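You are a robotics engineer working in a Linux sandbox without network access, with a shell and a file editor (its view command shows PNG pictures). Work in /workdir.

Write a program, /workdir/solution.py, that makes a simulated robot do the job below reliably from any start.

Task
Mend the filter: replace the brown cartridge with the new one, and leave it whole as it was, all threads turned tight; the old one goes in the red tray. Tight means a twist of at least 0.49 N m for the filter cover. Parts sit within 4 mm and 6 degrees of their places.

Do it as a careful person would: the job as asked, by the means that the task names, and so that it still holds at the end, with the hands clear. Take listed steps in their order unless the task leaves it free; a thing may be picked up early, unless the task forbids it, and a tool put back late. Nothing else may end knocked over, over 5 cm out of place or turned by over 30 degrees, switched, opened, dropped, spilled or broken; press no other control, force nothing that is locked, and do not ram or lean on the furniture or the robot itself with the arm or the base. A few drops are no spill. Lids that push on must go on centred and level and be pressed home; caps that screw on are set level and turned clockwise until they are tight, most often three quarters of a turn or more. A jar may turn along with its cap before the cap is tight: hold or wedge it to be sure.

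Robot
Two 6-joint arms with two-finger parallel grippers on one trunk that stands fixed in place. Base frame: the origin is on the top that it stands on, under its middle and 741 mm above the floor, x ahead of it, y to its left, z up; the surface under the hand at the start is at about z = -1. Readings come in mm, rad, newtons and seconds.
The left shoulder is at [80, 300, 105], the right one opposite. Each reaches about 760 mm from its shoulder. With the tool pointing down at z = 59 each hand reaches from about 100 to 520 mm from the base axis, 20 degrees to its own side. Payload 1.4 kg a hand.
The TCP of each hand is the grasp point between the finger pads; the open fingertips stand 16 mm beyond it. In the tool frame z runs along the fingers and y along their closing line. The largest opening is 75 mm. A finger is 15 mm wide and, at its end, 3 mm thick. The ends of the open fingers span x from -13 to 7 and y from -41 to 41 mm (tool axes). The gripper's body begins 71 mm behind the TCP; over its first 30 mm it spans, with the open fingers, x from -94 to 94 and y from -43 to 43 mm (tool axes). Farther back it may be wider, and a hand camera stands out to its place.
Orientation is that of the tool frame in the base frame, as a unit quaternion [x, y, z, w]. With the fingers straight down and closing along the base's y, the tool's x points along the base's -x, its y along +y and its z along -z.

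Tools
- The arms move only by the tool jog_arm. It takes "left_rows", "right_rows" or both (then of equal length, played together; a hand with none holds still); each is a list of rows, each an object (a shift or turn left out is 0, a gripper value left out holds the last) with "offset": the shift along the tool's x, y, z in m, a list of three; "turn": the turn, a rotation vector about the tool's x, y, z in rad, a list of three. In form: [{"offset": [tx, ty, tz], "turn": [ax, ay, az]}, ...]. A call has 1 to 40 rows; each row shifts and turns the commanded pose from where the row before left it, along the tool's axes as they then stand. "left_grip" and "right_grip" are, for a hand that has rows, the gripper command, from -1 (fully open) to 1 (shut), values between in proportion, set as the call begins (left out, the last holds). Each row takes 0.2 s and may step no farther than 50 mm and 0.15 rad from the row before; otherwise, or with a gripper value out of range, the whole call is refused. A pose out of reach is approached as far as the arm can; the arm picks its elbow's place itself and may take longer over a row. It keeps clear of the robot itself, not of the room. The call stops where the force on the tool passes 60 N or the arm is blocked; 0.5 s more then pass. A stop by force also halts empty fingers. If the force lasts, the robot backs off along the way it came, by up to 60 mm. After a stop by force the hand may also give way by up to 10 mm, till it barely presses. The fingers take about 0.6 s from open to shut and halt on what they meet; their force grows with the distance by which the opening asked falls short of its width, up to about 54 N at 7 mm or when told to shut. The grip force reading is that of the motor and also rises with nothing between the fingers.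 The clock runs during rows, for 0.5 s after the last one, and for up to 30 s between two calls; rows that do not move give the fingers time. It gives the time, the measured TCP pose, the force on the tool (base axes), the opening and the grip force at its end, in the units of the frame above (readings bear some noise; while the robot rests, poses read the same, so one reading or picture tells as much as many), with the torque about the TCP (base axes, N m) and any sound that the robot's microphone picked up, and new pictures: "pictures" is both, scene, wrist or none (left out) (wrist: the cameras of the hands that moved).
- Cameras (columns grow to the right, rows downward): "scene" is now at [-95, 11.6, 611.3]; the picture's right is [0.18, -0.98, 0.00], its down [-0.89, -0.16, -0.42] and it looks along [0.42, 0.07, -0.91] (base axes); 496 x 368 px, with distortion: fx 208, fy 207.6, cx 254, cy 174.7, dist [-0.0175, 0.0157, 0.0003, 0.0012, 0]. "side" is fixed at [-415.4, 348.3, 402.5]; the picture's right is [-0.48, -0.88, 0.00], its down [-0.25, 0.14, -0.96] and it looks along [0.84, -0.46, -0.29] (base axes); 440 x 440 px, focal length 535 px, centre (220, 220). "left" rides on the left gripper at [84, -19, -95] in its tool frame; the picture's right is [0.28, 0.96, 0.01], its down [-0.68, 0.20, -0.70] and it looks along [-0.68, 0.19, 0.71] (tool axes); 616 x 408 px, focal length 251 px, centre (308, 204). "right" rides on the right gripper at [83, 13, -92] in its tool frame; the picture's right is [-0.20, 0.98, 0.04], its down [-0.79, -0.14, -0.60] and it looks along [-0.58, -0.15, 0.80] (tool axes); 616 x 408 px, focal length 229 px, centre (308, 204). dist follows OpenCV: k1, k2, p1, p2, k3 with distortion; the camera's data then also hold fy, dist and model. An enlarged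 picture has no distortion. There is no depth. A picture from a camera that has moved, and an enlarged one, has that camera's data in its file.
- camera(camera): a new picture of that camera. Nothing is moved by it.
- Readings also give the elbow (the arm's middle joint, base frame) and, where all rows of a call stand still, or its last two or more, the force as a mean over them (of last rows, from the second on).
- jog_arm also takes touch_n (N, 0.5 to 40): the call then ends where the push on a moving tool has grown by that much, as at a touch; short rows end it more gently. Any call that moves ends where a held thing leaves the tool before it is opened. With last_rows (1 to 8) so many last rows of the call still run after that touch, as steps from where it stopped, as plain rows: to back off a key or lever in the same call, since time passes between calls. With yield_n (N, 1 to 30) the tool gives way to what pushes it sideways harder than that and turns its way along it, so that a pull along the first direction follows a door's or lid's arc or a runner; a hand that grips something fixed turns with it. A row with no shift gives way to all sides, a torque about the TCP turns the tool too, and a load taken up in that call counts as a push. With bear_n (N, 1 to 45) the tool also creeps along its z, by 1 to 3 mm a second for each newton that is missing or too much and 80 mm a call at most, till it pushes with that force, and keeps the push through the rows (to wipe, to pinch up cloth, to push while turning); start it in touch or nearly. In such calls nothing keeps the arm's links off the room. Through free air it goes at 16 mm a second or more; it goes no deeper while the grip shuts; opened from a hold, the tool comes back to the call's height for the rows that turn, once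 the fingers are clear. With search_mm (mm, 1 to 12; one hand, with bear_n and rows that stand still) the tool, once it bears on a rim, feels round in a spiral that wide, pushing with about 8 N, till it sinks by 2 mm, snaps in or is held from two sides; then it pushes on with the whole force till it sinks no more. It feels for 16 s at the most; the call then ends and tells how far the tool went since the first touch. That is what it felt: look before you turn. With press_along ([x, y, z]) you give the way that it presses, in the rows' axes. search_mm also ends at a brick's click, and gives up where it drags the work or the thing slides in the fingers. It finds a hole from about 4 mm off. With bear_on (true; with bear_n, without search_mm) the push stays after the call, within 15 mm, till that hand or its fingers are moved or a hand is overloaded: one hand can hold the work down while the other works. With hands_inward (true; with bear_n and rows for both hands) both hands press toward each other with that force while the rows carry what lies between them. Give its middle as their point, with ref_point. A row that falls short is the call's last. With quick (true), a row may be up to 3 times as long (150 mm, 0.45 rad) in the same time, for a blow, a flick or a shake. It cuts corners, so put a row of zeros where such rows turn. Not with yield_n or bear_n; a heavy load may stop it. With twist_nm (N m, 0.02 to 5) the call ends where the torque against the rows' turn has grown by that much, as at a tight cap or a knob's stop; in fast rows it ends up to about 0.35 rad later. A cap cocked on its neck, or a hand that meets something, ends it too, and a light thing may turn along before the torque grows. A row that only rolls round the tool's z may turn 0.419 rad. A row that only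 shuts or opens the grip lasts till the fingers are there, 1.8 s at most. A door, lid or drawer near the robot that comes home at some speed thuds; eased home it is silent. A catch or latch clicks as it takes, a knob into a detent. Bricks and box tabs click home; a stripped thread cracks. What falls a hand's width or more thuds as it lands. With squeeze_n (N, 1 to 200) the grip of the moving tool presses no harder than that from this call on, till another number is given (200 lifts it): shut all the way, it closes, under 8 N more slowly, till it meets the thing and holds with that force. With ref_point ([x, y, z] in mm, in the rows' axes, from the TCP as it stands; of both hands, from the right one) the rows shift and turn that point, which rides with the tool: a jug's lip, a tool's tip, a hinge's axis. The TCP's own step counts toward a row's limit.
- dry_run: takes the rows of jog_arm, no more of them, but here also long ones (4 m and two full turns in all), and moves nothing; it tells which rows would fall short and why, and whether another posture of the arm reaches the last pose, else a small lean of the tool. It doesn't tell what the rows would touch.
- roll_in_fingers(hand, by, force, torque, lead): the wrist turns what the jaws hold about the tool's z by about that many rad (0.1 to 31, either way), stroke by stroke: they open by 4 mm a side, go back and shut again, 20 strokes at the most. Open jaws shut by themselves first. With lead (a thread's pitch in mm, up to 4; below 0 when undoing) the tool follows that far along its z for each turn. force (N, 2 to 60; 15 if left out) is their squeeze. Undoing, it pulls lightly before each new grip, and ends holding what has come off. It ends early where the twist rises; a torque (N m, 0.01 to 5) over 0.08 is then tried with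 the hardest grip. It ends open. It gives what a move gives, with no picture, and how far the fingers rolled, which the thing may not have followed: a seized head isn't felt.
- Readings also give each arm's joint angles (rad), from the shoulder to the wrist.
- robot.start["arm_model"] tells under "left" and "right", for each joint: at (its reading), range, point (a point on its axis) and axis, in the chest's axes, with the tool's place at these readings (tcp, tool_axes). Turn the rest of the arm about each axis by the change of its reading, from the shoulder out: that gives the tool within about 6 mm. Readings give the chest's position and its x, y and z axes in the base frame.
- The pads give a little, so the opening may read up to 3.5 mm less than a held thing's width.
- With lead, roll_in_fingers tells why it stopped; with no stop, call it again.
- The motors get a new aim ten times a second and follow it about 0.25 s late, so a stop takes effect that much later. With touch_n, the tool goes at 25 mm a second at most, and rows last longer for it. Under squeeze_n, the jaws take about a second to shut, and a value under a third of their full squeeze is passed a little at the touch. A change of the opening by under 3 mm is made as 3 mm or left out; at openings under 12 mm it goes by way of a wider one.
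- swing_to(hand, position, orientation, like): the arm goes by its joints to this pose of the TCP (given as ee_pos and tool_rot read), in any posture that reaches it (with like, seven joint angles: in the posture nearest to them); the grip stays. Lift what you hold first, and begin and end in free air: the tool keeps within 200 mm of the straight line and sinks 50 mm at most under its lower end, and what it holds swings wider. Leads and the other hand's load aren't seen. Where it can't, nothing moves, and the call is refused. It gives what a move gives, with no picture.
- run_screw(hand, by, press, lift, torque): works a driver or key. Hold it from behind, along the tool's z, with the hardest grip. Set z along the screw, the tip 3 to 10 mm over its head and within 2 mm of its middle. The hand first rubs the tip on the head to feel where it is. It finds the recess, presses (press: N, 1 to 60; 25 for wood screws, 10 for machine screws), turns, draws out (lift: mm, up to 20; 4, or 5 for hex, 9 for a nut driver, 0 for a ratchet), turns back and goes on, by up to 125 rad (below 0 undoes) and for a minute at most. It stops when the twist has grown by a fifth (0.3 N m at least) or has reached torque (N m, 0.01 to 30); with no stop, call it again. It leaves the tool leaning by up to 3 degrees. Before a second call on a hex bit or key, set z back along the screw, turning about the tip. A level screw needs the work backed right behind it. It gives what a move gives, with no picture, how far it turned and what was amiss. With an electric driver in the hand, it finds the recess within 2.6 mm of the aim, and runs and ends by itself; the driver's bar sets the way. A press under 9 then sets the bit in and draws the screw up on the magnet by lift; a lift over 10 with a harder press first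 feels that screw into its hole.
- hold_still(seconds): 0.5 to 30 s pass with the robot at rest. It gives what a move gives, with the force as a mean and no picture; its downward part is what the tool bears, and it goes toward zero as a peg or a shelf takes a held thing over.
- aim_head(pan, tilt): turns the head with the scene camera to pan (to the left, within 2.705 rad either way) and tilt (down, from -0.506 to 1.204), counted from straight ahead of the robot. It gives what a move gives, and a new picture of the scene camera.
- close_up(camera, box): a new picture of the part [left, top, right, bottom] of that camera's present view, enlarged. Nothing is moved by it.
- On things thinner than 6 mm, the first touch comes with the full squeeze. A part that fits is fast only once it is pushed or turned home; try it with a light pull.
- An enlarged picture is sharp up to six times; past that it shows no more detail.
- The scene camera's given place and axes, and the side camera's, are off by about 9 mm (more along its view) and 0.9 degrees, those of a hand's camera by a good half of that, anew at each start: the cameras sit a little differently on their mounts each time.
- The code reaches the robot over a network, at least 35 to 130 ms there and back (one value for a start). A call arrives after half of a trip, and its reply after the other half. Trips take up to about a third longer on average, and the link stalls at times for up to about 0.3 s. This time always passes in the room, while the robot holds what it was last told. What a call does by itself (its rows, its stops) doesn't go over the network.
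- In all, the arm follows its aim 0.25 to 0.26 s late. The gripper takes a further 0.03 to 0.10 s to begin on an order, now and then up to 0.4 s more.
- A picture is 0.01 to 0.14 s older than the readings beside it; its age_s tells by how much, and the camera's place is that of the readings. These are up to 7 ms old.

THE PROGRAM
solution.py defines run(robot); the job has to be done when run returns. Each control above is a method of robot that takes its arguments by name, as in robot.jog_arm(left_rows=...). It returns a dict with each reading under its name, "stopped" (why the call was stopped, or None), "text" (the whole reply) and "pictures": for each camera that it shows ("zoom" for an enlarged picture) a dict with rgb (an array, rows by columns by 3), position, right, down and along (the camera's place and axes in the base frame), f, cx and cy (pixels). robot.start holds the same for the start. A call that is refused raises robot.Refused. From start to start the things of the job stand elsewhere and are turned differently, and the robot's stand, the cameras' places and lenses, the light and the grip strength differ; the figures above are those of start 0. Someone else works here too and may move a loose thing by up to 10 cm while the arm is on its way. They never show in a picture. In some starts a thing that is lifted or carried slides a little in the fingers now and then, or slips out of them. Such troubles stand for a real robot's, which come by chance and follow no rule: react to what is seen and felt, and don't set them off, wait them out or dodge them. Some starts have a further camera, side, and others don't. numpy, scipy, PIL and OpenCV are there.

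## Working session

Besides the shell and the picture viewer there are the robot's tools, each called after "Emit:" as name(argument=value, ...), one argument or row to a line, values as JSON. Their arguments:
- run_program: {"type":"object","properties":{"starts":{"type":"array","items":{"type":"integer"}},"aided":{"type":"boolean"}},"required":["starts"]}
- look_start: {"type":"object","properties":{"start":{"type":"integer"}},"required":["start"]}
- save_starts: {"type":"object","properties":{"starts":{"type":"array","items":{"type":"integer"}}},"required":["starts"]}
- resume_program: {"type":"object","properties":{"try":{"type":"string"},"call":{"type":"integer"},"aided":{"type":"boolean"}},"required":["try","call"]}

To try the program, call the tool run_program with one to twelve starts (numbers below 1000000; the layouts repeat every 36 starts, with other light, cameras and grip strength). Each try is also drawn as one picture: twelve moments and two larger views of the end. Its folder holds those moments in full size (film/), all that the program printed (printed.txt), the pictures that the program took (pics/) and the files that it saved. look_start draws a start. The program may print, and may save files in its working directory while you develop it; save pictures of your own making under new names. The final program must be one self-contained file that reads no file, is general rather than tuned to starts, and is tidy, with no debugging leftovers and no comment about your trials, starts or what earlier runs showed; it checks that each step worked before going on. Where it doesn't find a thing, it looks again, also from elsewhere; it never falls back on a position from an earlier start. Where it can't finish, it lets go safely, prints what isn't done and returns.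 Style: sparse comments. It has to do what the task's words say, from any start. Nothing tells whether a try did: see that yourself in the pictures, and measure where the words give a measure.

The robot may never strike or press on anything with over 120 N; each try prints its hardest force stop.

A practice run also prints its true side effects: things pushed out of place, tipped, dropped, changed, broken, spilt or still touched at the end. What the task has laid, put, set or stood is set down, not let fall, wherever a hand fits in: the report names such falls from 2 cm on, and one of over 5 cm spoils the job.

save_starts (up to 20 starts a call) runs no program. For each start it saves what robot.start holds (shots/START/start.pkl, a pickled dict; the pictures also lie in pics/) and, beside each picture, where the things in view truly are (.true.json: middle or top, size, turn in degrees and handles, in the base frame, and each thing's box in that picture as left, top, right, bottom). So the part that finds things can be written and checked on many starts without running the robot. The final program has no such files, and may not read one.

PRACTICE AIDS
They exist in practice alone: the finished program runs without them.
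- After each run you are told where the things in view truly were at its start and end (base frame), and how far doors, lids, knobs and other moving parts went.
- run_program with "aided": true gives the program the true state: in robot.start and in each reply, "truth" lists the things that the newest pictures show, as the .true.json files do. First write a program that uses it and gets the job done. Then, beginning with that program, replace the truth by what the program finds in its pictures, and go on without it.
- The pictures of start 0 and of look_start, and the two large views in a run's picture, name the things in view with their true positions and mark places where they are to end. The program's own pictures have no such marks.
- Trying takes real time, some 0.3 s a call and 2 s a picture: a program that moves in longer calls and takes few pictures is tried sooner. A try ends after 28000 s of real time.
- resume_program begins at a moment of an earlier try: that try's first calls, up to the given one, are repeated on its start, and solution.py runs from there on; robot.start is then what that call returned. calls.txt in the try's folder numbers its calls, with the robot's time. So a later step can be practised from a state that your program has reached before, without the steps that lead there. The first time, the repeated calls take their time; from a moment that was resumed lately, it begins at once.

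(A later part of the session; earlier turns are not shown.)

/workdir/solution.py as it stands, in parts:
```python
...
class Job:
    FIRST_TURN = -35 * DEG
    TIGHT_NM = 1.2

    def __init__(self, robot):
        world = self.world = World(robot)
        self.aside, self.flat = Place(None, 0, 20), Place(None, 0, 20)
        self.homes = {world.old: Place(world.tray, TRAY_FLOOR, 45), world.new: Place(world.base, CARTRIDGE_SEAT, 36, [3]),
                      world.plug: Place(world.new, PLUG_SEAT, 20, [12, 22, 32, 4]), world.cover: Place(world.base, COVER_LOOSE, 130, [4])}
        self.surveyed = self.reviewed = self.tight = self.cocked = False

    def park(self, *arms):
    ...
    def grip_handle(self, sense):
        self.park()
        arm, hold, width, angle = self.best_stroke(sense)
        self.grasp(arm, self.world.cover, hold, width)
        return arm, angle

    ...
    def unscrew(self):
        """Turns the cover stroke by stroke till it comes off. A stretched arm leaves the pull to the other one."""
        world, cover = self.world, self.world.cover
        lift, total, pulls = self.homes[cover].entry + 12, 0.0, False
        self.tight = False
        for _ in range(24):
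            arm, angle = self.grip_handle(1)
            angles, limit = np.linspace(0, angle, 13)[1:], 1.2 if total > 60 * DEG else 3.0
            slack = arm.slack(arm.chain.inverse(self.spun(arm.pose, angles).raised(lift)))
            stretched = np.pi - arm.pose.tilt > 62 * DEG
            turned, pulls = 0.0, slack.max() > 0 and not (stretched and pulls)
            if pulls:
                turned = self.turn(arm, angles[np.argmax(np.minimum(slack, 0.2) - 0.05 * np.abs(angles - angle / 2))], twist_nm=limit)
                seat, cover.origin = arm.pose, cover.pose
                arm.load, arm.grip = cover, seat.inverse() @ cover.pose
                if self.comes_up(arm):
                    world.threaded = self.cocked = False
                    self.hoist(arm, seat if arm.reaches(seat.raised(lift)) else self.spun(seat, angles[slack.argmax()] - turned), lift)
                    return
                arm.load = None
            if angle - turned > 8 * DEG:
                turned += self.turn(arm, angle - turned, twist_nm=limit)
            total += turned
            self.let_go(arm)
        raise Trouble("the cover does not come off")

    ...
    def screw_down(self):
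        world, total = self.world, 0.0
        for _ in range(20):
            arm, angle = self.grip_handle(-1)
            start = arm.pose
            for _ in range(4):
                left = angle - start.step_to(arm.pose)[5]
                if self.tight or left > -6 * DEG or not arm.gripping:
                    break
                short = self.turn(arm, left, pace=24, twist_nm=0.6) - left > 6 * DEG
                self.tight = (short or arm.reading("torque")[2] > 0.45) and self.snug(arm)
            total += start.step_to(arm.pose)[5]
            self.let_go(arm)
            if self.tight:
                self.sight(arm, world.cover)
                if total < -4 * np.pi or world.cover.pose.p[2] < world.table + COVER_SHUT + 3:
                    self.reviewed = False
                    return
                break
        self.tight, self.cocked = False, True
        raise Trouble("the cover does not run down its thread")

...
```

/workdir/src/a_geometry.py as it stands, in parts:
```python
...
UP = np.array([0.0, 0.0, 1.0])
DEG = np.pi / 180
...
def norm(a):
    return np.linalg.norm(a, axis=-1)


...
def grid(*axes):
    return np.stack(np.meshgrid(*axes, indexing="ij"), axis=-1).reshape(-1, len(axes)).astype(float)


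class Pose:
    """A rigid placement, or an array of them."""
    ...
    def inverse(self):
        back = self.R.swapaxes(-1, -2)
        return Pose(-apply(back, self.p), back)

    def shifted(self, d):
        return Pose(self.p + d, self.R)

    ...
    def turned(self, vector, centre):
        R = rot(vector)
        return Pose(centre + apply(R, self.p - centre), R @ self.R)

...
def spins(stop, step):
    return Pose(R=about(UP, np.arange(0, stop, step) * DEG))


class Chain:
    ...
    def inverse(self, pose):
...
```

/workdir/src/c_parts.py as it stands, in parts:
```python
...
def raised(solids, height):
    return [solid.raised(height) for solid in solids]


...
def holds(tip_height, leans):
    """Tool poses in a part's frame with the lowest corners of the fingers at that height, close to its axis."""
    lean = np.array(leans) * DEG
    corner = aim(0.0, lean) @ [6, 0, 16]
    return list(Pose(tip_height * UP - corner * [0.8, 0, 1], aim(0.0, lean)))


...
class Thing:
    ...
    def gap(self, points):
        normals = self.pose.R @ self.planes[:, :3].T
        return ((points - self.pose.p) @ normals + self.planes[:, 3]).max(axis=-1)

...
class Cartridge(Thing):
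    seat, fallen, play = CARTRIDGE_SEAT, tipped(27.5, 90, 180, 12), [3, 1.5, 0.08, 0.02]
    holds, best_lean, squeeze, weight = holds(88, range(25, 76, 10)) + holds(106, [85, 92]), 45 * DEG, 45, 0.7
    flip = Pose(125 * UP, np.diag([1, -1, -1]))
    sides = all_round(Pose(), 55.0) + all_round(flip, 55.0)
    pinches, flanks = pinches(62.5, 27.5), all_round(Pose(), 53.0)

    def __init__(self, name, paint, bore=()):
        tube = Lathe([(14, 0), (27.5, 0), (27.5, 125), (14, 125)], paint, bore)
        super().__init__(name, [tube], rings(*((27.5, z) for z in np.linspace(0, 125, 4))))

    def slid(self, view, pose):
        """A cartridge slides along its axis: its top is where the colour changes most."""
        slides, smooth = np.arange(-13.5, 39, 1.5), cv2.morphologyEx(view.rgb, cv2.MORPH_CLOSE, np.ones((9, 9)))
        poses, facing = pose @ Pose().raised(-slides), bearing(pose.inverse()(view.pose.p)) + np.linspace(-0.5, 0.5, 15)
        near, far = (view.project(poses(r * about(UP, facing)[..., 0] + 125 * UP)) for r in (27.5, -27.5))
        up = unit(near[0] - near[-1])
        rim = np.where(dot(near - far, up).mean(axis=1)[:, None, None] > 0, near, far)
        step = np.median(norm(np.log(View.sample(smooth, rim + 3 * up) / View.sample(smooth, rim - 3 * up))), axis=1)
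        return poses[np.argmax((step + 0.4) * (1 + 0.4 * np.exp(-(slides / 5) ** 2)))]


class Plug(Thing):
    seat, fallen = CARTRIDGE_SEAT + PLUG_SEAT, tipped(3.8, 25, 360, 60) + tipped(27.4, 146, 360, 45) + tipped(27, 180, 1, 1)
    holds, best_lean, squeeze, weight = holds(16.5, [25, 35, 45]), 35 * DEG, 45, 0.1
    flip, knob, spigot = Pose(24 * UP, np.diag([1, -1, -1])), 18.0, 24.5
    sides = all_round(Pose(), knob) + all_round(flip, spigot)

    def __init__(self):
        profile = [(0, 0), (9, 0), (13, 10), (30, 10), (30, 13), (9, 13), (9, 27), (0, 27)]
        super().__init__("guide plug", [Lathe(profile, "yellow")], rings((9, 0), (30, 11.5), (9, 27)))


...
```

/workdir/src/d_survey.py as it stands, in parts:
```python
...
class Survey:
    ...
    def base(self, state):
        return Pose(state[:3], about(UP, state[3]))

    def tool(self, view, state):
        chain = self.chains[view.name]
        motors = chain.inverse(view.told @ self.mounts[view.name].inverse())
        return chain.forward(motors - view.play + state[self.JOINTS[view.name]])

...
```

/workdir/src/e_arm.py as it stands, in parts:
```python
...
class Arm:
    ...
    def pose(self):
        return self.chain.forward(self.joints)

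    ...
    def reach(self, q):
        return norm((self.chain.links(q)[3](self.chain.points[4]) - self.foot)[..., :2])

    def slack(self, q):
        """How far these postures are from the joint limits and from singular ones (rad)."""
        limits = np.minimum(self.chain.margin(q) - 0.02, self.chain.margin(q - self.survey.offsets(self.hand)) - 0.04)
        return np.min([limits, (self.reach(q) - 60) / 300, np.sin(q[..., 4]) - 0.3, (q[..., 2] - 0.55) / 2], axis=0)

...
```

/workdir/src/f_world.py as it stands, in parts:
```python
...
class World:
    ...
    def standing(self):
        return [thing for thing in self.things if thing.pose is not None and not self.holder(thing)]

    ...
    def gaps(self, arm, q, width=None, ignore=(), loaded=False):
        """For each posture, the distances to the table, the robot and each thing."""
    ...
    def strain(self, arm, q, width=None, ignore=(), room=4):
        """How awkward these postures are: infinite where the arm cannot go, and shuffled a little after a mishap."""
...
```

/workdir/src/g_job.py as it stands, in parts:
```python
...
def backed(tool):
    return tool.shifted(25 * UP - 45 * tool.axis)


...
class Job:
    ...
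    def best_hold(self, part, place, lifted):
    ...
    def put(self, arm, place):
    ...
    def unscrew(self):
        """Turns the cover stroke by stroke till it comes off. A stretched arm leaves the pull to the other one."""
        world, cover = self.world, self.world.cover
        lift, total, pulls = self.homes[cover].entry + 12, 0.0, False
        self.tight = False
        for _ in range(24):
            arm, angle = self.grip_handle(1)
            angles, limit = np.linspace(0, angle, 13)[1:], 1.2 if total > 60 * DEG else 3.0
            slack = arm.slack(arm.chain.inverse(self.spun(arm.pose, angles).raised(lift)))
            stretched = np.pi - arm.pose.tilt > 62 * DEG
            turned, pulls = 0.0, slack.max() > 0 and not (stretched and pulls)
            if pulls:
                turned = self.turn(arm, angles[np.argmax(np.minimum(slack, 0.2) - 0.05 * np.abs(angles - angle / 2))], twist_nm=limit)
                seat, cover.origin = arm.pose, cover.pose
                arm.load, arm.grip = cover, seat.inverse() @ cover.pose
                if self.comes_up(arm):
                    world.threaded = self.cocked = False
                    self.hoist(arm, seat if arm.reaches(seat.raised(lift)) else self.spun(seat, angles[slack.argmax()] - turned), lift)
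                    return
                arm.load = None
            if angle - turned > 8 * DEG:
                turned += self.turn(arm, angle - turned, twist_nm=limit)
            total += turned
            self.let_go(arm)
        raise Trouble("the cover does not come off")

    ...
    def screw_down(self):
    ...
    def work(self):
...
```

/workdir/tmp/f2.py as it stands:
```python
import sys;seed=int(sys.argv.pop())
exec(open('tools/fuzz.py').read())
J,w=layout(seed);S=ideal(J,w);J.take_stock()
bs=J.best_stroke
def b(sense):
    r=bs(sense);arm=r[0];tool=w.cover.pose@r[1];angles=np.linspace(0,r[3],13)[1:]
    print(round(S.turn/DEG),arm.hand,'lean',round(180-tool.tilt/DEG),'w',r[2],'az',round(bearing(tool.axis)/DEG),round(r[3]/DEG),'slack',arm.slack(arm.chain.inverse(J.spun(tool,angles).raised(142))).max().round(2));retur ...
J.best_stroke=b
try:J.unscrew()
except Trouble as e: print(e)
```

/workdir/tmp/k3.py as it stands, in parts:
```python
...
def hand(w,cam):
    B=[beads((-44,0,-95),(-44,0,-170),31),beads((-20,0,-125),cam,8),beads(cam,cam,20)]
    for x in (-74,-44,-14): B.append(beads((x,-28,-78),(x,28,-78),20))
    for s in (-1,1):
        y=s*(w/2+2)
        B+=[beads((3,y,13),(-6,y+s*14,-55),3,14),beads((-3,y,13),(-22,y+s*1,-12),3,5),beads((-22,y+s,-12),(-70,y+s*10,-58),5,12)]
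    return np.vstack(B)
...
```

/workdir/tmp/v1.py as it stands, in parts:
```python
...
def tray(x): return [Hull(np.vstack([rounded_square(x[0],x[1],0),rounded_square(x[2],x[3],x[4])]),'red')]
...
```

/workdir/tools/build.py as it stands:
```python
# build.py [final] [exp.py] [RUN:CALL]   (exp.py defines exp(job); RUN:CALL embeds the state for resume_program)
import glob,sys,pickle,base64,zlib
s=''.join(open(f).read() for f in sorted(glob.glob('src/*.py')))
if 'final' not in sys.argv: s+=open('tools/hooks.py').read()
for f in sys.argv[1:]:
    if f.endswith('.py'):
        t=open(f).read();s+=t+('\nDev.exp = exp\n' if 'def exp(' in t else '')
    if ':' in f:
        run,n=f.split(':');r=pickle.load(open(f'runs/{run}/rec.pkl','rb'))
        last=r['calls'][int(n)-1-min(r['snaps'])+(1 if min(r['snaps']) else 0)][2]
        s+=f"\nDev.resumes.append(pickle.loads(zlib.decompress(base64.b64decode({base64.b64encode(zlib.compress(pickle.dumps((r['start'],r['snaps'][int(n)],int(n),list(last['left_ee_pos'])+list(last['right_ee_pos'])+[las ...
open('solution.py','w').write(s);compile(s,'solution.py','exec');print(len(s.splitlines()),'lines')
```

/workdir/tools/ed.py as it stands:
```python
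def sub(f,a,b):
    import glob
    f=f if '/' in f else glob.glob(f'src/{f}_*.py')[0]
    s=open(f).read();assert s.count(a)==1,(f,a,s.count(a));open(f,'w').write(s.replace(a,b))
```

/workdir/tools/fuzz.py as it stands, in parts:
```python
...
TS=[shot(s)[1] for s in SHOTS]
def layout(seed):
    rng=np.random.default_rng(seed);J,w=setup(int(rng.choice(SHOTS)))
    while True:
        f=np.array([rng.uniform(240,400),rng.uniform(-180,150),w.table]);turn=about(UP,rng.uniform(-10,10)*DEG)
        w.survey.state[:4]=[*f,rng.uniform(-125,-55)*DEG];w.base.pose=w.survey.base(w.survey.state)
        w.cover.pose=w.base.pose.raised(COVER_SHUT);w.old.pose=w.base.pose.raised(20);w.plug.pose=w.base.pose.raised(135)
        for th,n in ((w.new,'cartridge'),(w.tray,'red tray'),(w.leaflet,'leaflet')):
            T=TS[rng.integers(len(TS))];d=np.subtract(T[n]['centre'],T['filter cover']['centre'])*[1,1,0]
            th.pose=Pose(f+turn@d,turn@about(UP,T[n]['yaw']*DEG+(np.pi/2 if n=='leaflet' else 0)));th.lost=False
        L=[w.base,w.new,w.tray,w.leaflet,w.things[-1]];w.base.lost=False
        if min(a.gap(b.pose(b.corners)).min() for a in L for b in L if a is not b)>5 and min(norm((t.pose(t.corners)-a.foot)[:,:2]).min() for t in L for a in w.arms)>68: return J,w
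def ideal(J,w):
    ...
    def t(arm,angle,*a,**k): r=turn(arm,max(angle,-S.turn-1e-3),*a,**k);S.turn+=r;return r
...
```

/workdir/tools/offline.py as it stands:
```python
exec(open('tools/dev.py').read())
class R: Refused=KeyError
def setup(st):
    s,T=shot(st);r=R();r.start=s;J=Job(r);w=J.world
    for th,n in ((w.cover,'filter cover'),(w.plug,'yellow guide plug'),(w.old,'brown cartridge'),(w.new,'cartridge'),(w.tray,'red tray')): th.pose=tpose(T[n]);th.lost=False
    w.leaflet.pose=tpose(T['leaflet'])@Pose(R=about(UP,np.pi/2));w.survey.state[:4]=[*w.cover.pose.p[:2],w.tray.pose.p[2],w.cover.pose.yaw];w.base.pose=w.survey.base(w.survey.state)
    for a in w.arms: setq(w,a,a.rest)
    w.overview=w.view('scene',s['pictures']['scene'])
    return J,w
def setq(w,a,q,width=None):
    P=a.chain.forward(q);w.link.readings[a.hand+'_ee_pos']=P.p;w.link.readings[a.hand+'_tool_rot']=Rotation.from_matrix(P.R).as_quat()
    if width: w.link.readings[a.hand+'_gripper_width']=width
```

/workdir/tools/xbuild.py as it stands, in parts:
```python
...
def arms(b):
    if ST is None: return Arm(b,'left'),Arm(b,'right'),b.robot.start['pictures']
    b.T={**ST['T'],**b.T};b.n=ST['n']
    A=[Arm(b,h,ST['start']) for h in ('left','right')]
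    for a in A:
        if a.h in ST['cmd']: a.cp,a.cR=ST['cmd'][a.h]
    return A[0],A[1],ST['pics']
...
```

```bash
cd /workdir && cat > tmp/p.py <<'E'
exec(open('tools/ed.py').read())
sub('g','''            if angle - turned > 8 * DEG:
''','''            if not pulls or angle - turned > 8 * DEG:
''')
sub('tools/fuzz.py','rng.uniform(240,400),rng.uniform(-180,150)','rng.uniform(230,420),rng.uniform(-200,180)')
E
python3 tmp/p.py; python3 tmp/f2.py 49 | head -20; export OMP_NUM_THREADS=1 OPENBLAS_NUM_THREADS=1; (timeout 550 python3 tools/fuzz.py 200 150 > tmp/f0.txt 2>&1 & timeout 550 python3 tools/fuzz.py 400 150 > tmp/f1.txt 2>&1; wait); cat tmp/f0.txt tmp/f1.txt | wc -l; cat tmp/f0.txt tmp/f1.txt | awk '$4!="0" || $3>36' | cut -c1-260
```

```text
0 right lean 55 w 16.0 az 63 28 slack -1.94
28 right lean 60 w 16.0 az 91 9 slack -1.94
37 left lean 55 w 59.5 az 10 25 slack 0.3
62 left lean 50 w 16.0 az -55 72 slack 0.38
135 right lean 60 w 16.0 az 18 79 slack -1.94
214 left lean 55 w 59.5 az 6 25 slack 0.34
239 left lean 50 w 16.0 az -59 76 slack 0.37
315 right lean 60 w 16.0 az 18 79 slack -1.94
394 left lean 55 w 59.5 az 6 25 slack 0.33
419 left lean 50 w 16.0 az -59 76 slack 0.36
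495 right lean 60 w 16.0 az 18 79 slack -1.94
574 left lean 55 w 59.5 az 6 25 slack 0.32
599 left lean 50 w 16.0 az -59 76 slack 0.35
675 right lean 60 w 16.0 az 18 79 slack -1.94
754 right lean 65 w 16.0 az 96 9 slack -1.94
763 left lean 55 w 16.0 az -74 92 slack 0.43
855 right lean 60 w 16.0 az 18 79 slack -1.94
934 right lean 65 w 16.0 az 96 9 slack -1.94
943 left lean 55 w 16.0 az -74 92 slack 0.42
123
214 FAIL 14 8 [[310.0, -182.0], [174.0, -357.0], [192.0, 94.0], [583.0, -120.0]] ['no hand can get at the new cartridge.']
429 FAIL 45 0
450 ok 39 0
```

```bash
cd /workdir && cat > tmp/f3.py <<'E'
import sys;seed=int(sys.argv.pop())
exec(open('tools/fuzz.py').read())
J,w=layout(seed);S=ideal(J,w);print([t.pose.p[:2].round().tolist() for t in (w.base,w.new,w.tray,w.leaflet)]);put=J.put
def p(arm,place):
    part=arm.load;put(arm,place);print(part.name[:5],arm.hand[0],part.pose.p[:2].round(),end='; ')
J.put=p;J.work()
E
python3 tmp/f3.py 429 | cut -c1-700; python3 tmp/f3.py 450 | cut -c1-500; cat > tmp/f4.py <<'E'
import sys;name=sys.argv.pop()
exec(open('tools/fuzz.py').read())
J,w=setup(11);S=ideal(J,w);part=getattr(w,name);w.threaded=False
w.cover.pose=Pose([330,330,0]);w.plug.pose=Pose([420,200,0]);w.old.pose=w.tray.pose.raised(4)
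if name!='new': w.new.pose=w.base.pose.raised(20)
print(w.arms[1].foot,w.base.pose.p,w.tray.pose.p,sorted(tuple(int(x) for x in T['cartridge']['centre'][:2]) for T in TS))
for x in range(500,70,-30):
    s=''
    for y in range(60,-500,-30):
        part.pose=Pose([x,y,w.table])
        if norm((part.pose.p-w.arms[1].foot)[:2])<50+part.radius or min(t.gap(part.pose(part.corners)).min() for t in w.standing() if t is not part)<0: s+=' #';continue
        c=J.best_hold(part,J.homes[part],part.pose.raised(35))
        s+=' '+(c[0].hand[0].upper() if c else (lambda c:c[0].hand[0] if c else '.')(J.best_hold(part,J.aside,part.pose.raised(35))))
    print('%3d'%x,s)
E
python3 tmp/f4.py new
```

```text
[[238.0, 63.0], [156.0, -108.0], [165.0, 309.0], [471.0, 21.0]]
cover l [370. 340.]; guide r [ 290. -120.]; old c r [ 350. -340.]; old c r [ 350. -340.]; old c r [ 350. -340.]; old c r [ 350. -340.]; old c r [ 350. -340.]; old c r [ 350. -340.]; old c r [ 350. -340.]; old c r [ 350. -340.]; old c r [ 350. -340.]; old c r [ 350. -340.]; old c r [ 350. -340.]; old c r [ 350. -340.]; old c r [ 350. -340.]; old c r [ 350. -340.]; old c r [ 350. -340.]; old c r [ 350. -340.]; old c r [ 350. -340.]; old c r [ 350. -340.]; old c r [ 350. -340.]; old c r [ 350. -340.]; old c r [ 350. -340.]; old c r [ 350. -340.]; old c r [ 350. -340.]; old c r [ 350. -340.]; old c r [ 350. -340.]; old c r [ 350. -340.]; old c r [ 350. -340.]; old c r [ 350. -340.]; old c r [ 35
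[[238.0, 136.0], [234.0, 14.0], [281.0, 335.0], [472.0, -21.0]]
cover l [450. 300.]; guide r [150. -80.]; old c l [281. 335.]; new c r [238. 136.]; guide l [238. 136.]; cover l [238. 136.]; The filter is mended.
[  60.  -299.9   64.1] [ 383. -165.   -1.] [213. 103.  -1.] [(128, -215), (140, -164), (147, -194), (162, -99), (175, -46), (226, -68), (233, -190), (234, -201), (238, -348), (250, -77), (253, -282), (292, -188), (312, -192), (321, -106), (360, -263), (371, -235), (380, -217), (387, -233), (473, -272)]
500  # # # # # # # # # # # # # # R R R R R
470  # # # # # # # # # # R R R R R R R R R
440  # # R R R R # # # # R R R R R R R R R
410  R R R R R R # # # # R R R R R R R R R
380  R R R R R R # # # # R R R R R R R R R
350  R R R R R R # # # # R R R R R R R R R
320  R R R R R R R # # R R R R R R R R R R
290  R R R R R R L L L R R R R R R R R R R
260  R R R R R R L L L R R R R R R R R R R
230  # R R R R L L L L L R R R R R R R R R
200  # R R R L L L L L L L R R R R R R R R
170  R R R R L L L L L L L L . . . R R R R
140  R R R R R L L L L L L . . . . R R R R
110  L L R R R R L L L L # # # # # . R R R
 80  L L # R R R L L L L # # # # # . R R R
```

```bash
cd /workdir && cat > tmp/p.py <<'E'
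exec(open('tools/ed.py').read())
sub('c','holds(88, range(25, 76, 10))','holds(88, range(5, 76, 10))')
sub('c','holds(16.5, [25, 35, 45])','holds(16.5, [10, 25, 35, 45])')
sub('tmp/f4.py',"print(w.arms[1].foot,","0 and print(w.arms[1].foot,")
sub('tmp/f4.py',"range(500,70,-30)","range(560,70,-30)")
E
python3 tmp/p.py; export OMP_NUM_THREADS=1 OPENBLAS_NUM_THREADS=1; cat > tmp/f5.py <<'E'
exec(open('tools/fuzz.py').read())
J,w=setup(4);S=ideal(J,w);part=w.old;w.threaded=False
w.cover.pose=Pose([330,-400,0]);w.plug.pose=Pose([420,-300,0])
for x in range(560,70,-30):
    s=''
    for y in range(480,30,-30):
        w.tray.pose=Pose([x,y,w.table])
        if w.tray.gap(w.arms[0].foot*[1,1,0])<45 or min(t.gap(w.tray.pose(w.tray.corners)).min() for t in w.standing() if t is not w.tray)<0: s+=' #';continue
        c=J.best_hold(part,J.homes[part],part.pose.raised(50))
        s+=' '+(c[0].hand[0].upper() if c else '.')
    print('%3d'%x,s)
E
(python3 tmp/f4.py new > tmp/m1.txt; python3 tmp/f4.py plug > tmp/m2.txt ) & (python3 tmp/f4.py cover > tmp/m3.txt; python3 tmp/f5.py > tmp/m4.txt); wait; paste tmp/m[1-4].txt
```

```text
560  # # # # # # # # # # # # # R R R R R R	560  # # # # # # # # # # # # # # R R R R R	560  # # # # # # # # # # # # # # R R R R R	560  L L L L L L L L L L # # # # #
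530  # # # # # # # # # # # # # # R R R R R	530  # # # # # # # # # # # # # # R R R R R	530  # # # # # # # # # # # # # # R R R R R	530  L L L L L L L L L L L # # # #
500  # # # # # # # # # # # # # # R R R R R	500  # # # # # # # # # # # # # # R R R R R	500  # # # # # # # # # # # # # # R R R R R	500  L L L L L L L L L L # # # # #
470  # # # # # # # # # # R R R R R R R R R	470  # # # # # # # # # # # # # R R R R R R	470  # # # # # # # # # # # # # # R R R R R	470  L L L L L L L L L L # # # # #
440  # # R R R R # # # # R R R R R R R R R	440  # # # # # # # # # # # R R R R R R R R	440  # # # # # # # # # # # # R R R R R R R	440  L L L L L L L L L L # # # # #
410  R R R R R R # # # # R R R R R R R R R	410  R R R R # # # # # # # # R R R R R R R	410  # # # R # # # # # # # # R R R R R R R	410  L L L L L L L L L L # # # # #
380  R R R R R R # # # # R R R R R R R R R	380  R R R R # # # # # # # # R R R R R R R	380  R L R R # # # # # # # # R R R R R R R	380  L L L L L L L L L L L L L L #
350  R R R R R R # # # # R R R R R R R R R	350  R R R R # # # # # # # # R R R R R R R	350  # # R R # # # # # # # # R R R R R R R	350  L L L L L L L L L L L L L L L
320  R R R R R R R # # R R R R R R R R R R	320  # # R R R # # # # # # R R R R R R R R	320  # # R R # # # # # # # # R R R R R R R	320  L L L L L L L L L L L L L R L
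290  R R R R R R L L L R R R R R R R R R R	290  # # R R R # # # R R R R R R R R R R R	290  # # # R R # # # # # # R R R R R R R R	290  L L L L L L L L L L R R R L #
260  R R R R R R L L L R R R R R R R R R R	260  # # R R R R R R R R R R R R R R R R R	260  # # # R R R R R R R R R R R R R R R R	260  L L L L L L L L L L R R R L #
230  # R R R R L L L L L R R R R R R R R R	230  # # # R R R R R R R R R R R R R R R R	230  # # # R R R R R R R R R R r R R R R R	230  L L L L L L L L L R R R R R #
200  # R R R L L L L L L L R R R R R R R R	200  # # # R R R R R R L L R R R R R R R R	200  # # # # R R R L L L L L L . . . . . R	200  L L L L L L L L R R R R R R L
170  R R R R L L L L L L L L . . R R R R R	170  # # # R R R R R L L L r r r R R R R R	170  # # # # R R R L L L L L . . . . . . R	170  L L # # # # # # # # # R R R R
140  R R R R R L L L L L L . . . . R R R R	140  # # # R R R R R L L L . # . . r R R R	140  # # # # R R L L L L # # # # # . . . R	140  L L # # # # # # # # # R R R L
110  L L R R R R L L L L # # # # # . R R R	110  l R R R R R R R L L # # # # # r R R R	110  # # # R R R L L L L # # # # # . . R R	110  L L # # # # # # # # # R # # #
 80  L L # R R R L L L L # # # # # . R R R	 80  L # # # R R R R L L # # # # # . r R R	 80  # # # # # R R l l # # # # # # # . r R	 80  L L # # # # # # # # # R # # #
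```

```bash
cd /workdir && cat > tmp/f6.py <<'E'
exec(open('tools/fuzz.py').read())
J,w=setup(11);S=ideal(J,w);arm=w.arms[1];print(arm.chain.low,arm.chain.high)
for part,p,h in ((w.new,(170,-330),88),(w.new,(140,-360),88),(w.cover,(200,-360),144),(w.cover,(170,-390),144)):
    w.new.pose=w.cover.pose=w.base.pose;part.pose=Pose([*p,w.table]);print(part.name,p)
    for lean in (-15,-5,5,15,25):
        T=part.pose@spins(360,15)@holds(h,[lean])[0];out=[]
        for P in (T,backed(T),T.raised(35)):
            q=arm.chain.inverse(P);out.append(np.c_[arm.slack(q)*100,w.gaps(arm,np.nan_to_num(q),75,[part]).min(1)-4])
        out=np.hstack(out);k=np.nan_to_num(out,nan=-999).min(1).argmax();q=arm.chain.inverse(T[k])
        print('  ',lean,k*15,out[k].round(),q,arm.reach(q).round(),(out.min(1)>0).sum())
E
python3 tmp/f6.py
```

```text
[-2.58 -1.54  0.03 -1.54  0.03 -2.06] [3.02 2.06 3.05 1.54 3.11 2.06]
new cartridge (170, -330)
   -15 60 [  9.  -0. -18.  29.  -5.  10.] [ 0.31 -0.35  2.28  1.41  1.74 -0.72] 165.0 0
   -5 345 [ 14. -11. -12.   7.   0.  -2.] [-0.27 -0.34  2.21  1.35  1.57 -0.  ] 178.0 0
   5 330 [20.  0. -6. 21.  7. 14.] [-0.32 -0.52  2.28  1.3   1.59  0.2 ] 146.0 0
   15 330 [18.  0. -1. 21. 13. 10.] [-0.27 -0.71  2.35  1.25  1.64  0.25] 115.0 0
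   25 315 [ 9. 15. -4. 33.  9. 32.] [-0.09 -0.86  2.41  1.25  1.85  0.65] 88.0 0
new cartridge (140, -360)
   -15 15 [  7.   2. -19.  13.  -7.   5.] [-0.21 -0.3   2.25  1.43  1.69 -0.46] 174.0 0
   -5 315 [ 12. -10. -14.   9.  -2.  -1.] [-0.7  -0.4   2.25  1.38  1.56  0.09] 164.0 0
   5 300 [ 16.   7. -10.  29.   3.  20.] [-0.74 -0.59  2.31  1.33  1.6   0.3 ] 131.0 0
   15 300 [14. 11. -6. 31.  8. 21.] [-0.65 -0.77  2.37  1.3   1.67  0.39] 101.0 0
   25 300 [ 4. 11. -6. 28.  4. 25.] [-0.47 -0.94  2.42  1.29  1.8   0.53] 72.0 0
cover (200, -360)
   -15 135 [-27.  17. -29.  42. -27.  35.] [ 0.08 -0.82  2.25  1.54  1.77 -2.29] 74.0 0
   -5 45 [ -4.  53. -31.  62. -17.  62.] [-0.08 -0.3   1.97  1.54  1.64 -0.86] 186.0 0
   5 330 [  6.  24. -21.  28.  -8.  29.] [-0.43 -0.34  1.96  1.44  1.58  0.1 ] 185.0 0
   15 330 [ 15.  23. -11.  32.   3.  31.] [-0.41 -0.51  2.05  1.34  1.6   0.11] 153.0 0
   25 330 [20. 17. -1. 36. 13. 32.] [-0.38 -0.68  2.14  1.25  1.63  0.13] 121.0 0
cover (170, -390)
   -15 120 [-23.  13. -33.  36. -23.  30.] [-0.14 -0.86  2.25  1.58  1.78 -2.25] 64.0 0
   -5 15 [ -5.  45. -32.  45. -18.  48.] [-0.4  -0.3   1.96  1.55  1.62 -0.66] 187.0 0
   5 315 [  4.  18. -22.  25.  -9.  24.] [-0.71 -0.38  1.98  1.45  1.58  0.08] 175.0 0
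   15 315 [ 13.  18. -13.  28.   1.  26.] [-0.69 -0.55  2.06  1.36  1.6   0.09] 143.0 0
   25 315 [17. 11. -4. 32. 11. 26.] [-0.66 -0.72  2.15  1.28  1.62  0.11] 111.0 0
```

```bash
cd /workdir && cat > tmp/f7.py <<'E'
exec(open('tools/fuzz.py').read())
J,w=setup(11);S=ideal(J,w);arm=w.arms[1]
def mk(k,m):
    def b(tool):
        steep=np.maximum(tool.tilt-145*DEG,0)
        return tool.turned(k*steep[...,None]*tool.R[...,1],tool.p).shifted(-45*tool.axis).raised(25-m*steep)
    return b
P=grid(range(110,231,15),range(-435,-240,15),[w.table])
for k,m in ((0,0),(-0.5,0),(0,40),(-0.3,40),(-0.5,40),(-0.7,40),(-1,40)):
  res=[]
  for part,H,sd in ((w.new,holds(88,range(5,46,10)),15),(w.new,holds(88,range(-15,46,10)),15),(w.new,holds(88,range(25,46,10))+holds(98,[-15,5,15]),15),(w.cover,holds(144,[20,30,40,45]),90),(w.cover,holds(144,[10,20,30,40,45]),90)):
    w.new.pose=w.cover.pose=w.base.pose;Q=P[norm((P-arm.foot)[:,:2])>60+part.radius];ok=np.zeros(len(Q),bool)
    for h in H:
        T=Pose(Q[:,None])@spins(360,sd)@h
        ok|=np.isfinite(sum(w.strain(arm,arm.chain.inverse(X),75,[part]) for X in (T,mk(k,m)(T),T.raised(35)))).any(1)
    res.append(f'{(~ok).sum()}/{len(Q)} {norm((Q[~ok]-arm.foot)[:,:2]).max() if (~ok).any() else 0:.0f}')
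  print(k,m,res)
E
python3 tmp/f7.py; sed -n 57,118p src/a_geometry.py
```

```text
0 0 ['23/97 116', '23/97 116', '25/97 125', '57/81 206', '57/81 206']
-0.5 0 ['12/97 103', '12/97 103', '17/97 112', '53/81 195', '53/81 195']
0 40 ['13/97 105', '13/97 105', '17/97 112', '53/81 195', '53/81 195']
-0.3 40 ['4/97 92', '4/97 92', '11/97 103', '53/81 195', '53/81 195']
-0.5 40 ['2/97 90', '2/97 90', '11/97 103', '47/81 195', '47/81 195']
-0.7 40 ['2/97 90', '2/97 90', '11/97 103', '38/81 184', '38/81 184']
-1 40 ['14/97 105', '14/97 105', '15/97 111', '39/81 184', '39/81 184']
def aim(azimuth, lean):
    """Tool axes with the fingers leaning from straight down toward azimuth, closing level."""
    return about(UP, azimuth) @ about([0, -1, 0], lean) @ np.diag([-1.0, 1.0, -1.0])


def grid(*axes):
    return np.stack(np.meshgrid(*axes, indexing="ij"), axis=-1).reshape(-1, len(axes)).astype(float)


class Pose:
    """A rigid placement, or an array of them."""

    def __init__(self, p=(0, 0, 0), R=np.eye(3)):
        shape = np.broadcast_shapes(np.shape(p)[:-1], np.shape(R)[:-2])
        self.p, self.R = np.zeros(shape + (3,)) + p, np.zeros(shape + (3, 3)) + R

    def __matmul__(self, other):
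        return Pose(self.p + apply(self.R, other.p), self.R @ other.R)

    def __call__(self, points):
        return points @ self.R.swapaxes(-1, -2) + (self.p if np.ndim(points) == 1 else self.p[..., None, :])

    def __getitem__(self, k):
        return Pose(self.p[k], self.R[k])

    def __len__(self):
        return len(self.p)

    @property
    def axis(self):
        return self.R[..., 2]

    @property
    def yaw(self):
        return bearing(self.R[..., 0])

    @property
    def tilt(self):
        return np.arccos(np.clip(self.R[..., 2, 2], -1, 1))

    def inverse(self):
        back = self.R.swapaxes(-1, -2)
        return Pose(-apply(back, self.p), back)

    def shifted(self, d):
        return Pose(self.p + d, self.R)

    def raised(self, height):
        return self.shifted(np.multiply.outer(height, UP))

    def turned(self, vector, centre):
        R = rot(vector)
        return Pose(centre + apply(R, self.p - centre), R @ self.R)

    def righted(self):
        return self.turned(self.tilt * unit(np.cross(self.axis, UP)), self.p)

    def step_to(self, other, pivot=(0, 0, 0)):
        return np.r_[other(pivot) - self(pivot), rotvec(other.R @ self.R.T)]


def gathered(poses):
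```

```bash
cd /workdir && sed -i 's/^for k,m in .*/for k,m in ((-0.6,0),(-0.6,20),(-0.7,20),(-0.5,30),(-0.6,30)):/' tmp/f7.py && python3 tmp/f7.py
```

```text
-0.6 0 ['10/97 103', '10/97 103', '13/97 105', '50/81 195', '50/81 195']
-0.6 20 ['5/97 95', '5/97 95', '11/97 103', '48/81 195', '48/81 195']
-0.7 20 ['5/97 95', '5/97 95', '11/97 103', '46/81 195', '46/81 195']
-0.5 30 ['3/97 92', '3/97 92', '11/97 103', '48/81 195', '48/81 195']
-0.6 30 ['2/97 90', '2/97 90', '11/97 103', '47/81 195', '47/81 195']
```

```bash
cd /workdir && cat > tmp/p.py <<'E'
exec(open('tools/ed.py').read())
sub('g','''    return tool.shifted(25 * UP - 45 * tool.axis)
''','''    """The pose from which a hand comes in. A steep hand leans back a little, to spare its wrist."""
    steep = np.maximum(tool.tilt - 145 * DEG, 0)
    return tool.turned(-0.6 * steep[..., None] * tool.R[..., 1], tool.p).shifted(-45 * tool.axis).raised(25 - 20 * steep)
''')
sub('tools/fuzz.py',"min(norm((t.pose(t.corners)-a.foot)[:,:2]).min() for t in L for a in w.arms)>68","min(t.gap(a.foot*[1,1,0]+3*UP) for t in L for a in w.arms)>62")
E
python3 tmp/p.py; export OMP_NUM_THREADS=1 OPENBLAS_NUM_THREADS=1; (timeout 570 python3 tools/fuzz.py 600 150 > tmp/f0.txt 2>&1 & timeout 570 python3 tools/fuzz.py 800 150 > tmp/f1.txt 2>&1; wait); cat tmp/f0.txt tmp/f1.txt | wc -l; cat tmp/f0.txt tmp/f1.txt | awk '$4!="0" || $3>36' | cut -c1-260; cat src/d_survey.py; sed -n 1,16p src/a_geometry.py;  sed -n 120,170p src/a_geometry.py
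```

```text
122
604 FAIL 355 10 [[231.0, -197.0], [183.0, -337.0], [229.0, 76.0], [449.0, -289.0]] ['the cover does not run down its thread.']
# ---------------------------------------------------------------- calibration

class Survey:
    """A Kalman filter for the place of the filter and the errors of the joint readings and camera mounts."""

    BASE = slice(0, 4)
    JOINTS = {"left": slice(4, 10), "right": slice(10, 16)}
    MOUNT = {"left": slice(16, 22), "right": slice(22, 28), "scene": slice(28, 34)}

    def __init__(self, start):
        self.chains = {hand: Chain(start, hand) for hand in self.JOINTS}
        self.mounts = {hand: tool_reading(start, hand).inverse() @ camera_pose(start["pictures"][hand]) for hand in self.JOINTS}
        joints, mount = np.array([0.8, 0.8, 0.7, 1.6, 1.3, 2.3]) * DEG, [5, 5, 5] + [0.5 * DEG] * 3
        self.scale = np.r_[50, 50, 8, 0.2, joints, joints, mount, mount, 8, 8, 14, [0.8 * DEG] * 3]
        self.state, self.spread = np.zeros(34), np.diag(self.scale ** 2)

    def offsets(self, hand):
        return self.state[self.JOINTS[hand]]

    def base(self, state):
        return Pose(state[:3], about(UP, state[3]))

    def tool(self, view, state):
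        chain = self.chains[view.name]
        motors = chain.inverse(view.told @ self.mounts[view.name].inverse())
        return chain.forward(motors - view.play + state[self.JOINTS[view.name]])

    def camera(self, view, state):
        error = state[self.MOUNT[view.name]]
        told = self.tool(view, state) @ self.mounts[view.name] if view.name in self.mounts else view.told
        return told @ Pose(error[:3], rot(error[3:]))

    def drift(self, hand, travel):
        k = self.JOINTS[hand]
        self.spread[k, k] += np.eye(6) * min(travel, 1.0) * (0.1 * DEG) ** 2

    def linearised(self, view, place, seen, pivot, state):
        def miss(x):
            return seen.step_to(view.pose @ self.camera(view, x).inverse() @ place(x), pivot)

        now = miss(state)
        return now, np.column_stack([(miss(state + step) - now) / step.sum() for step in np.diag(self.scale / 100)])

    def doubt(self, view, place, pivot):
        slopes = self.linearised(view, place, place(self.state), pivot, self.state)[1]
        spread = np.sqrt(np.diag(slopes @ self.spread @ slopes.T))
        return np.array([spread[:2].max(), spread[2], spread[3:5].max(), spread[5]]) + [2, 2, 0.01, 0.01]

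    def update(self, view, place, fit, pivot, play=np.zeros(6)):
        """Learns from a fit of something whose pose is place(state), give or take its play."""
        noise = np.diag(np.square(np.r_[0.5, 0.5, 0.5, 0.004, 0.004, 0.004] + play))
        weight = np.linalg.solve(np.eye(6) + fit.information @ noise, fit.information)
        prior, state = np.linalg.inv(self.spread), self.state
        for _ in range(2):
            miss, slopes = self.linearised(view, place, fit.pose, pivot, state)
            self.spread = np.linalg.inv(prior + slopes.T @ weight @ slopes)
            state = state - self.spread @ (slopes.T @ weight @ miss + prior @ (state - self.state))
        self.state, before = state, view.pose
        view.pose = self.camera(view, state)
        return view.pose @ before.inverse() @ fit.pose


"""Replaces the cartridge of the water filter."""
import contextlib
import itertools

import cv2
import numpy as np
from scipy.sparse.csgraph import dijkstra
from scipy.spatial import ConvexHull
from scipy.spatial.transform import Rotation

UP = np.array([0.0, 0.0, 1.0])
DEG = np.pi / 180


# ---------------------------------------------------------------- geometry (mm, rad)



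def spins(stop, step):
    return Pose(R=about(UP, np.arange(0, stop, step) * DEG))


class Chain:
    """Kinematics of one arm: a vertical joint, three parallel ones and two that cross at the wrist."""

    def __init__(self, start, hand):
        model = start["arm_model"][hand]
        chest = Pose(start["chest position"], np.transpose(start["chest axes"]))
        real = norm(model["axis"]) > 0.5
        self.home = np.array(model["at"])[real]
        self.low, self.high = np.array(model["range"])[real].T
        self.points = chest(np.array(model["point"])[real])
        self.axes = unit(np.array(model["axis"])[real]) @ chest.R.T
        self.tool = chest @ Pose(model["tcp"], rot(rotvec(np.transpose(model["tool_axes"]))))
        self.points[4:] = self.points[5] + self.axes[5] * dot(self.axes[5], self.points[4] - self.points[5])

    def links(self, q):
        turns = (Pose().turned(np.multiply.outer(q[..., j] - self.home[j], self.axes[j]), self.points[j]) for j in range(6))
        return list(itertools.accumulate(turns, Pose.__matmul__))

    def forward(self, q):
        return self.links(q)[-1] @ self.tool

    def inverse(self, pose):
        (foot, shoulder, elbow, pitch, wrist, _), (upright, side, _, _, across, roll) = self.points, self.axes
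        move = pose @ self.tool.inverse()
        swing = angle_about(upright, wrist - foot, move(wrist) - foot)
        move = Pose().turned(np.multiply.outer(-swing, upright), foot) @ move
        bend = angle_about(side, roll, move.R @ roll)
        rest = about(side, -bend) @ move.R
        wave = angle_about(across, roll, rest @ roll)
        twist = angle_about(roll, across, about(across, -wave) @ rest @ across)
        reach = move(wrist) - about(side, bend) @ (wrist - pitch) - shoulder
        upper, fore = elbow - shoulder, pitch - elbow
        cos = (dot(reach, reach) - upper @ upper - fore @ fore) / (2 * norm(upper) * norm(fore))
        fold = np.arccos(np.clip(cos, -1, 1)) - angle_about(side, upper, fore)
        lift = angle_about(side, upper + about(side, fold) @ fore, reach)
        fold = np.where(np.abs(cos) < 0.995, fold, -np.pi)
        return self.home + np.stack([swing, lift, fold, wrap(bend - lift - fold + 1.5) - 1.5, wave, twist], axis=-1)

    def margin(self, q):
        return np.minimum(q - self.low, self.high - q).min(axis=-1)
```

```bash
cd /workdir && cat >> tmp/f2.py <<'E'
w.threaded=True;w.cover.pose=w.cover.origin
for a in w.arms: a.load=None;a.shut=False;setq(w,a,a.rest)
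try:J.screw_down()
except Trouble as e: print(e)
E
python3 tmp/f2.py 604 | cut -d's' -f1 | paste - - - | cut -c1-200
```

```text
0 left lean 60 w 16.0 az -63 43 	43 left lean 60 w 59.5 az -110 68 	110 right lean 50 w 16.0 az 48 9 
120 left lean 60 w 16.0 az -123 103 	223 left lean 60 w 59.5 az -110 68 	290 right lean 50 w 16.0 az 48 9 
300 left lean 60 w 16.0 az -123 103 	403 left lean 60 w 59.5 az -110 68 	470 right lean 50 w 16.0 az 48 9 
480 left lean 60 w 16.0 az -123 103 	583 left lean 60 w 59.5 az -110 68 	650 right lean 50 w 16.0 az 48 9 
660 left lean 60 w 16.0 az -123 103 	763 left lean 60 w 59.5 az -110 68 	830 right lean 55 w 16.0 az 48 6 
833 right lean 50 w 16.0 az 50 6 	834 left lean 65 w 16.0 az -129 109 	943 left lean 60 w 59.5 az -110 68 
900 right lean 50 w 16.0 az 14 -8 	892 left lean 55 w 59.5 az -85 -25 	866 left lean 60 w 16.0 az -20 -90 
776 left lean 55 w 16.0 az -110 -9 	767 left lean 60 w 16.0 az -119 -6 	761 right lean 45 w 16.0 az 54 -46 
714 left lean 55 w 59.5 az -82 -28 	686 left lean 60 w 16.0 az -20 -90 	596 left lean 55 w 16.0 az -110 -9 
587 right lean 40 w 16.0 az 61 -50 	536 right lean 45 w 16.0 az 10 -8 	529 left lean 55 w 59.5 az -87 -25 
504 left lean 55 w 16.0 az -22 -88 	416 left lean 60 w 16.0 az -110 -16 	401 right lean 45 w 16.0 az 54 -46 
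354 right lean 40 w 16.0 az 8 -7 	347 left lean 55 w 59.5 az -89 -25 	322 left lean 55 w 16.0 az -24 -86 
236 left lean 60 w 16.0 az -110 -16 	221 right lean 45 w 16.0 az 54 -46 	the cover doe
```

```bash
cd /workdir && cat > tmp/p.py <<'E'
exec(open('tools/ed.py').read())
sub('g','''        for _ in range(24):
            arm, angle = self.grip_handle(1)''','''        for _ in range(self.MOST_STROKES):
            arm, angle = self.grip_handle(1)''')
sub('g','''        for _ in range(20):
            arm, angle = self.grip_handle(-1)''','''        for _ in range(self.MOST_STROKES):
            arm, angle = self.grip_handle(-1)''')
sub('g','''    TIGHT_NM = 1.2
''','''    MOST_STROKES = 36
    TIGHT_NM = 1.2  # 0.49 is asked for; the reading also holds the joints' friction
''')
E
python3 tmp/p.py; python3 tools/build.py final; python3 - <<'E'
import ast,re,collections
s=open('solution.py').read();t=ast.parse(s)
words=collections.Counter(re.findall(r'\w+',s))
defs={n.name for n in ast.walk(t) if isinstance(n,(ast.FunctionDef,ast.ClassDef))}
loads={n.id for n in ast.walk(t) if isinstance(n,ast.Name) and isinstance(n.ctx,ast.Load)}|{n.attr for n in ast.walk(t) if isinstance(n,ast.Attribute) and isinstance(n.ctx,ast.Load)}
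stores={n.id for n in ast.walk(t) if isinstance(n,ast.Name) and isinstance(n.ctx,ast.Store)}|{n.attr for n in ast.walk(t) if isinstance(n,ast.Attribute) and isinstance(n.ctx,ast.Store)}
print('unused',(defs|stores)-loads)
for f in ast.walk(t):
    if isinstance(f,ast.FunctionDef):
        L={n.id for n in ast.walk(f) if isinstance(n,ast.Name) and isinstance(n.ctx,ast.Load)};S={n.id for n in ast.walk(f) if isinstance(n,ast.Name) and isinstance(n.ctx,ast.Store)}|{a.arg for a in f.args.args}
        if S-L-{'_','self'}: print(f.name,S-L-{'_','self'})
print([(k,sum(len(l)>k for l in s.splitlines())) for k in (120,130,140)])
E
python3 -m black --version; python3 -m pyflakes --version; grep -n "#" solution.py | cut -c1-150
```

```text
1842 lines
unused {'run', '__len__', '_', '__getitem__', '__call__'}
slid {'view'}
[(120, 56), (130, 19), (140, 3)]
15:# ---------------------------------------------------------------- geometry (mm, rad)
168:# ---------------------------------------------------------------- matching solids to pictures
485:# ---------------------------------------------------------------- the things
656:# ---------------------------------------------------------------- calibration
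718:# ---------------------------------------------------------------- moving an arm
864:        if twist_axis is not None:  # a twist limit goes by the first row's turn
928:# ---------------------------------------------------------------- where things are, and ways between them
961:    # -------- pictures
1001:    # -------- calibration
1069:    # -------- loose things
1140:    # -------- planning
1204:# ---------------------------------------------------------------- the job
1231:    TIGHT_NM = 1.2  # 0.49 is asked for; the reading also holds the joints' friction
1255:    # -------- looking
1349:    # -------- taking hold
1414:        if part is world.plug:  # both of its ends look alike, but one is thicker
1535:    # -------- setting down
1641:    # -------- the thread
1747:    # -------- the order of work
python3.13: No module named black
python3.13: No module named pyflakes
```

```bash
cd /workdir && python3 tools/build.py
```

```text
1967 lines
```

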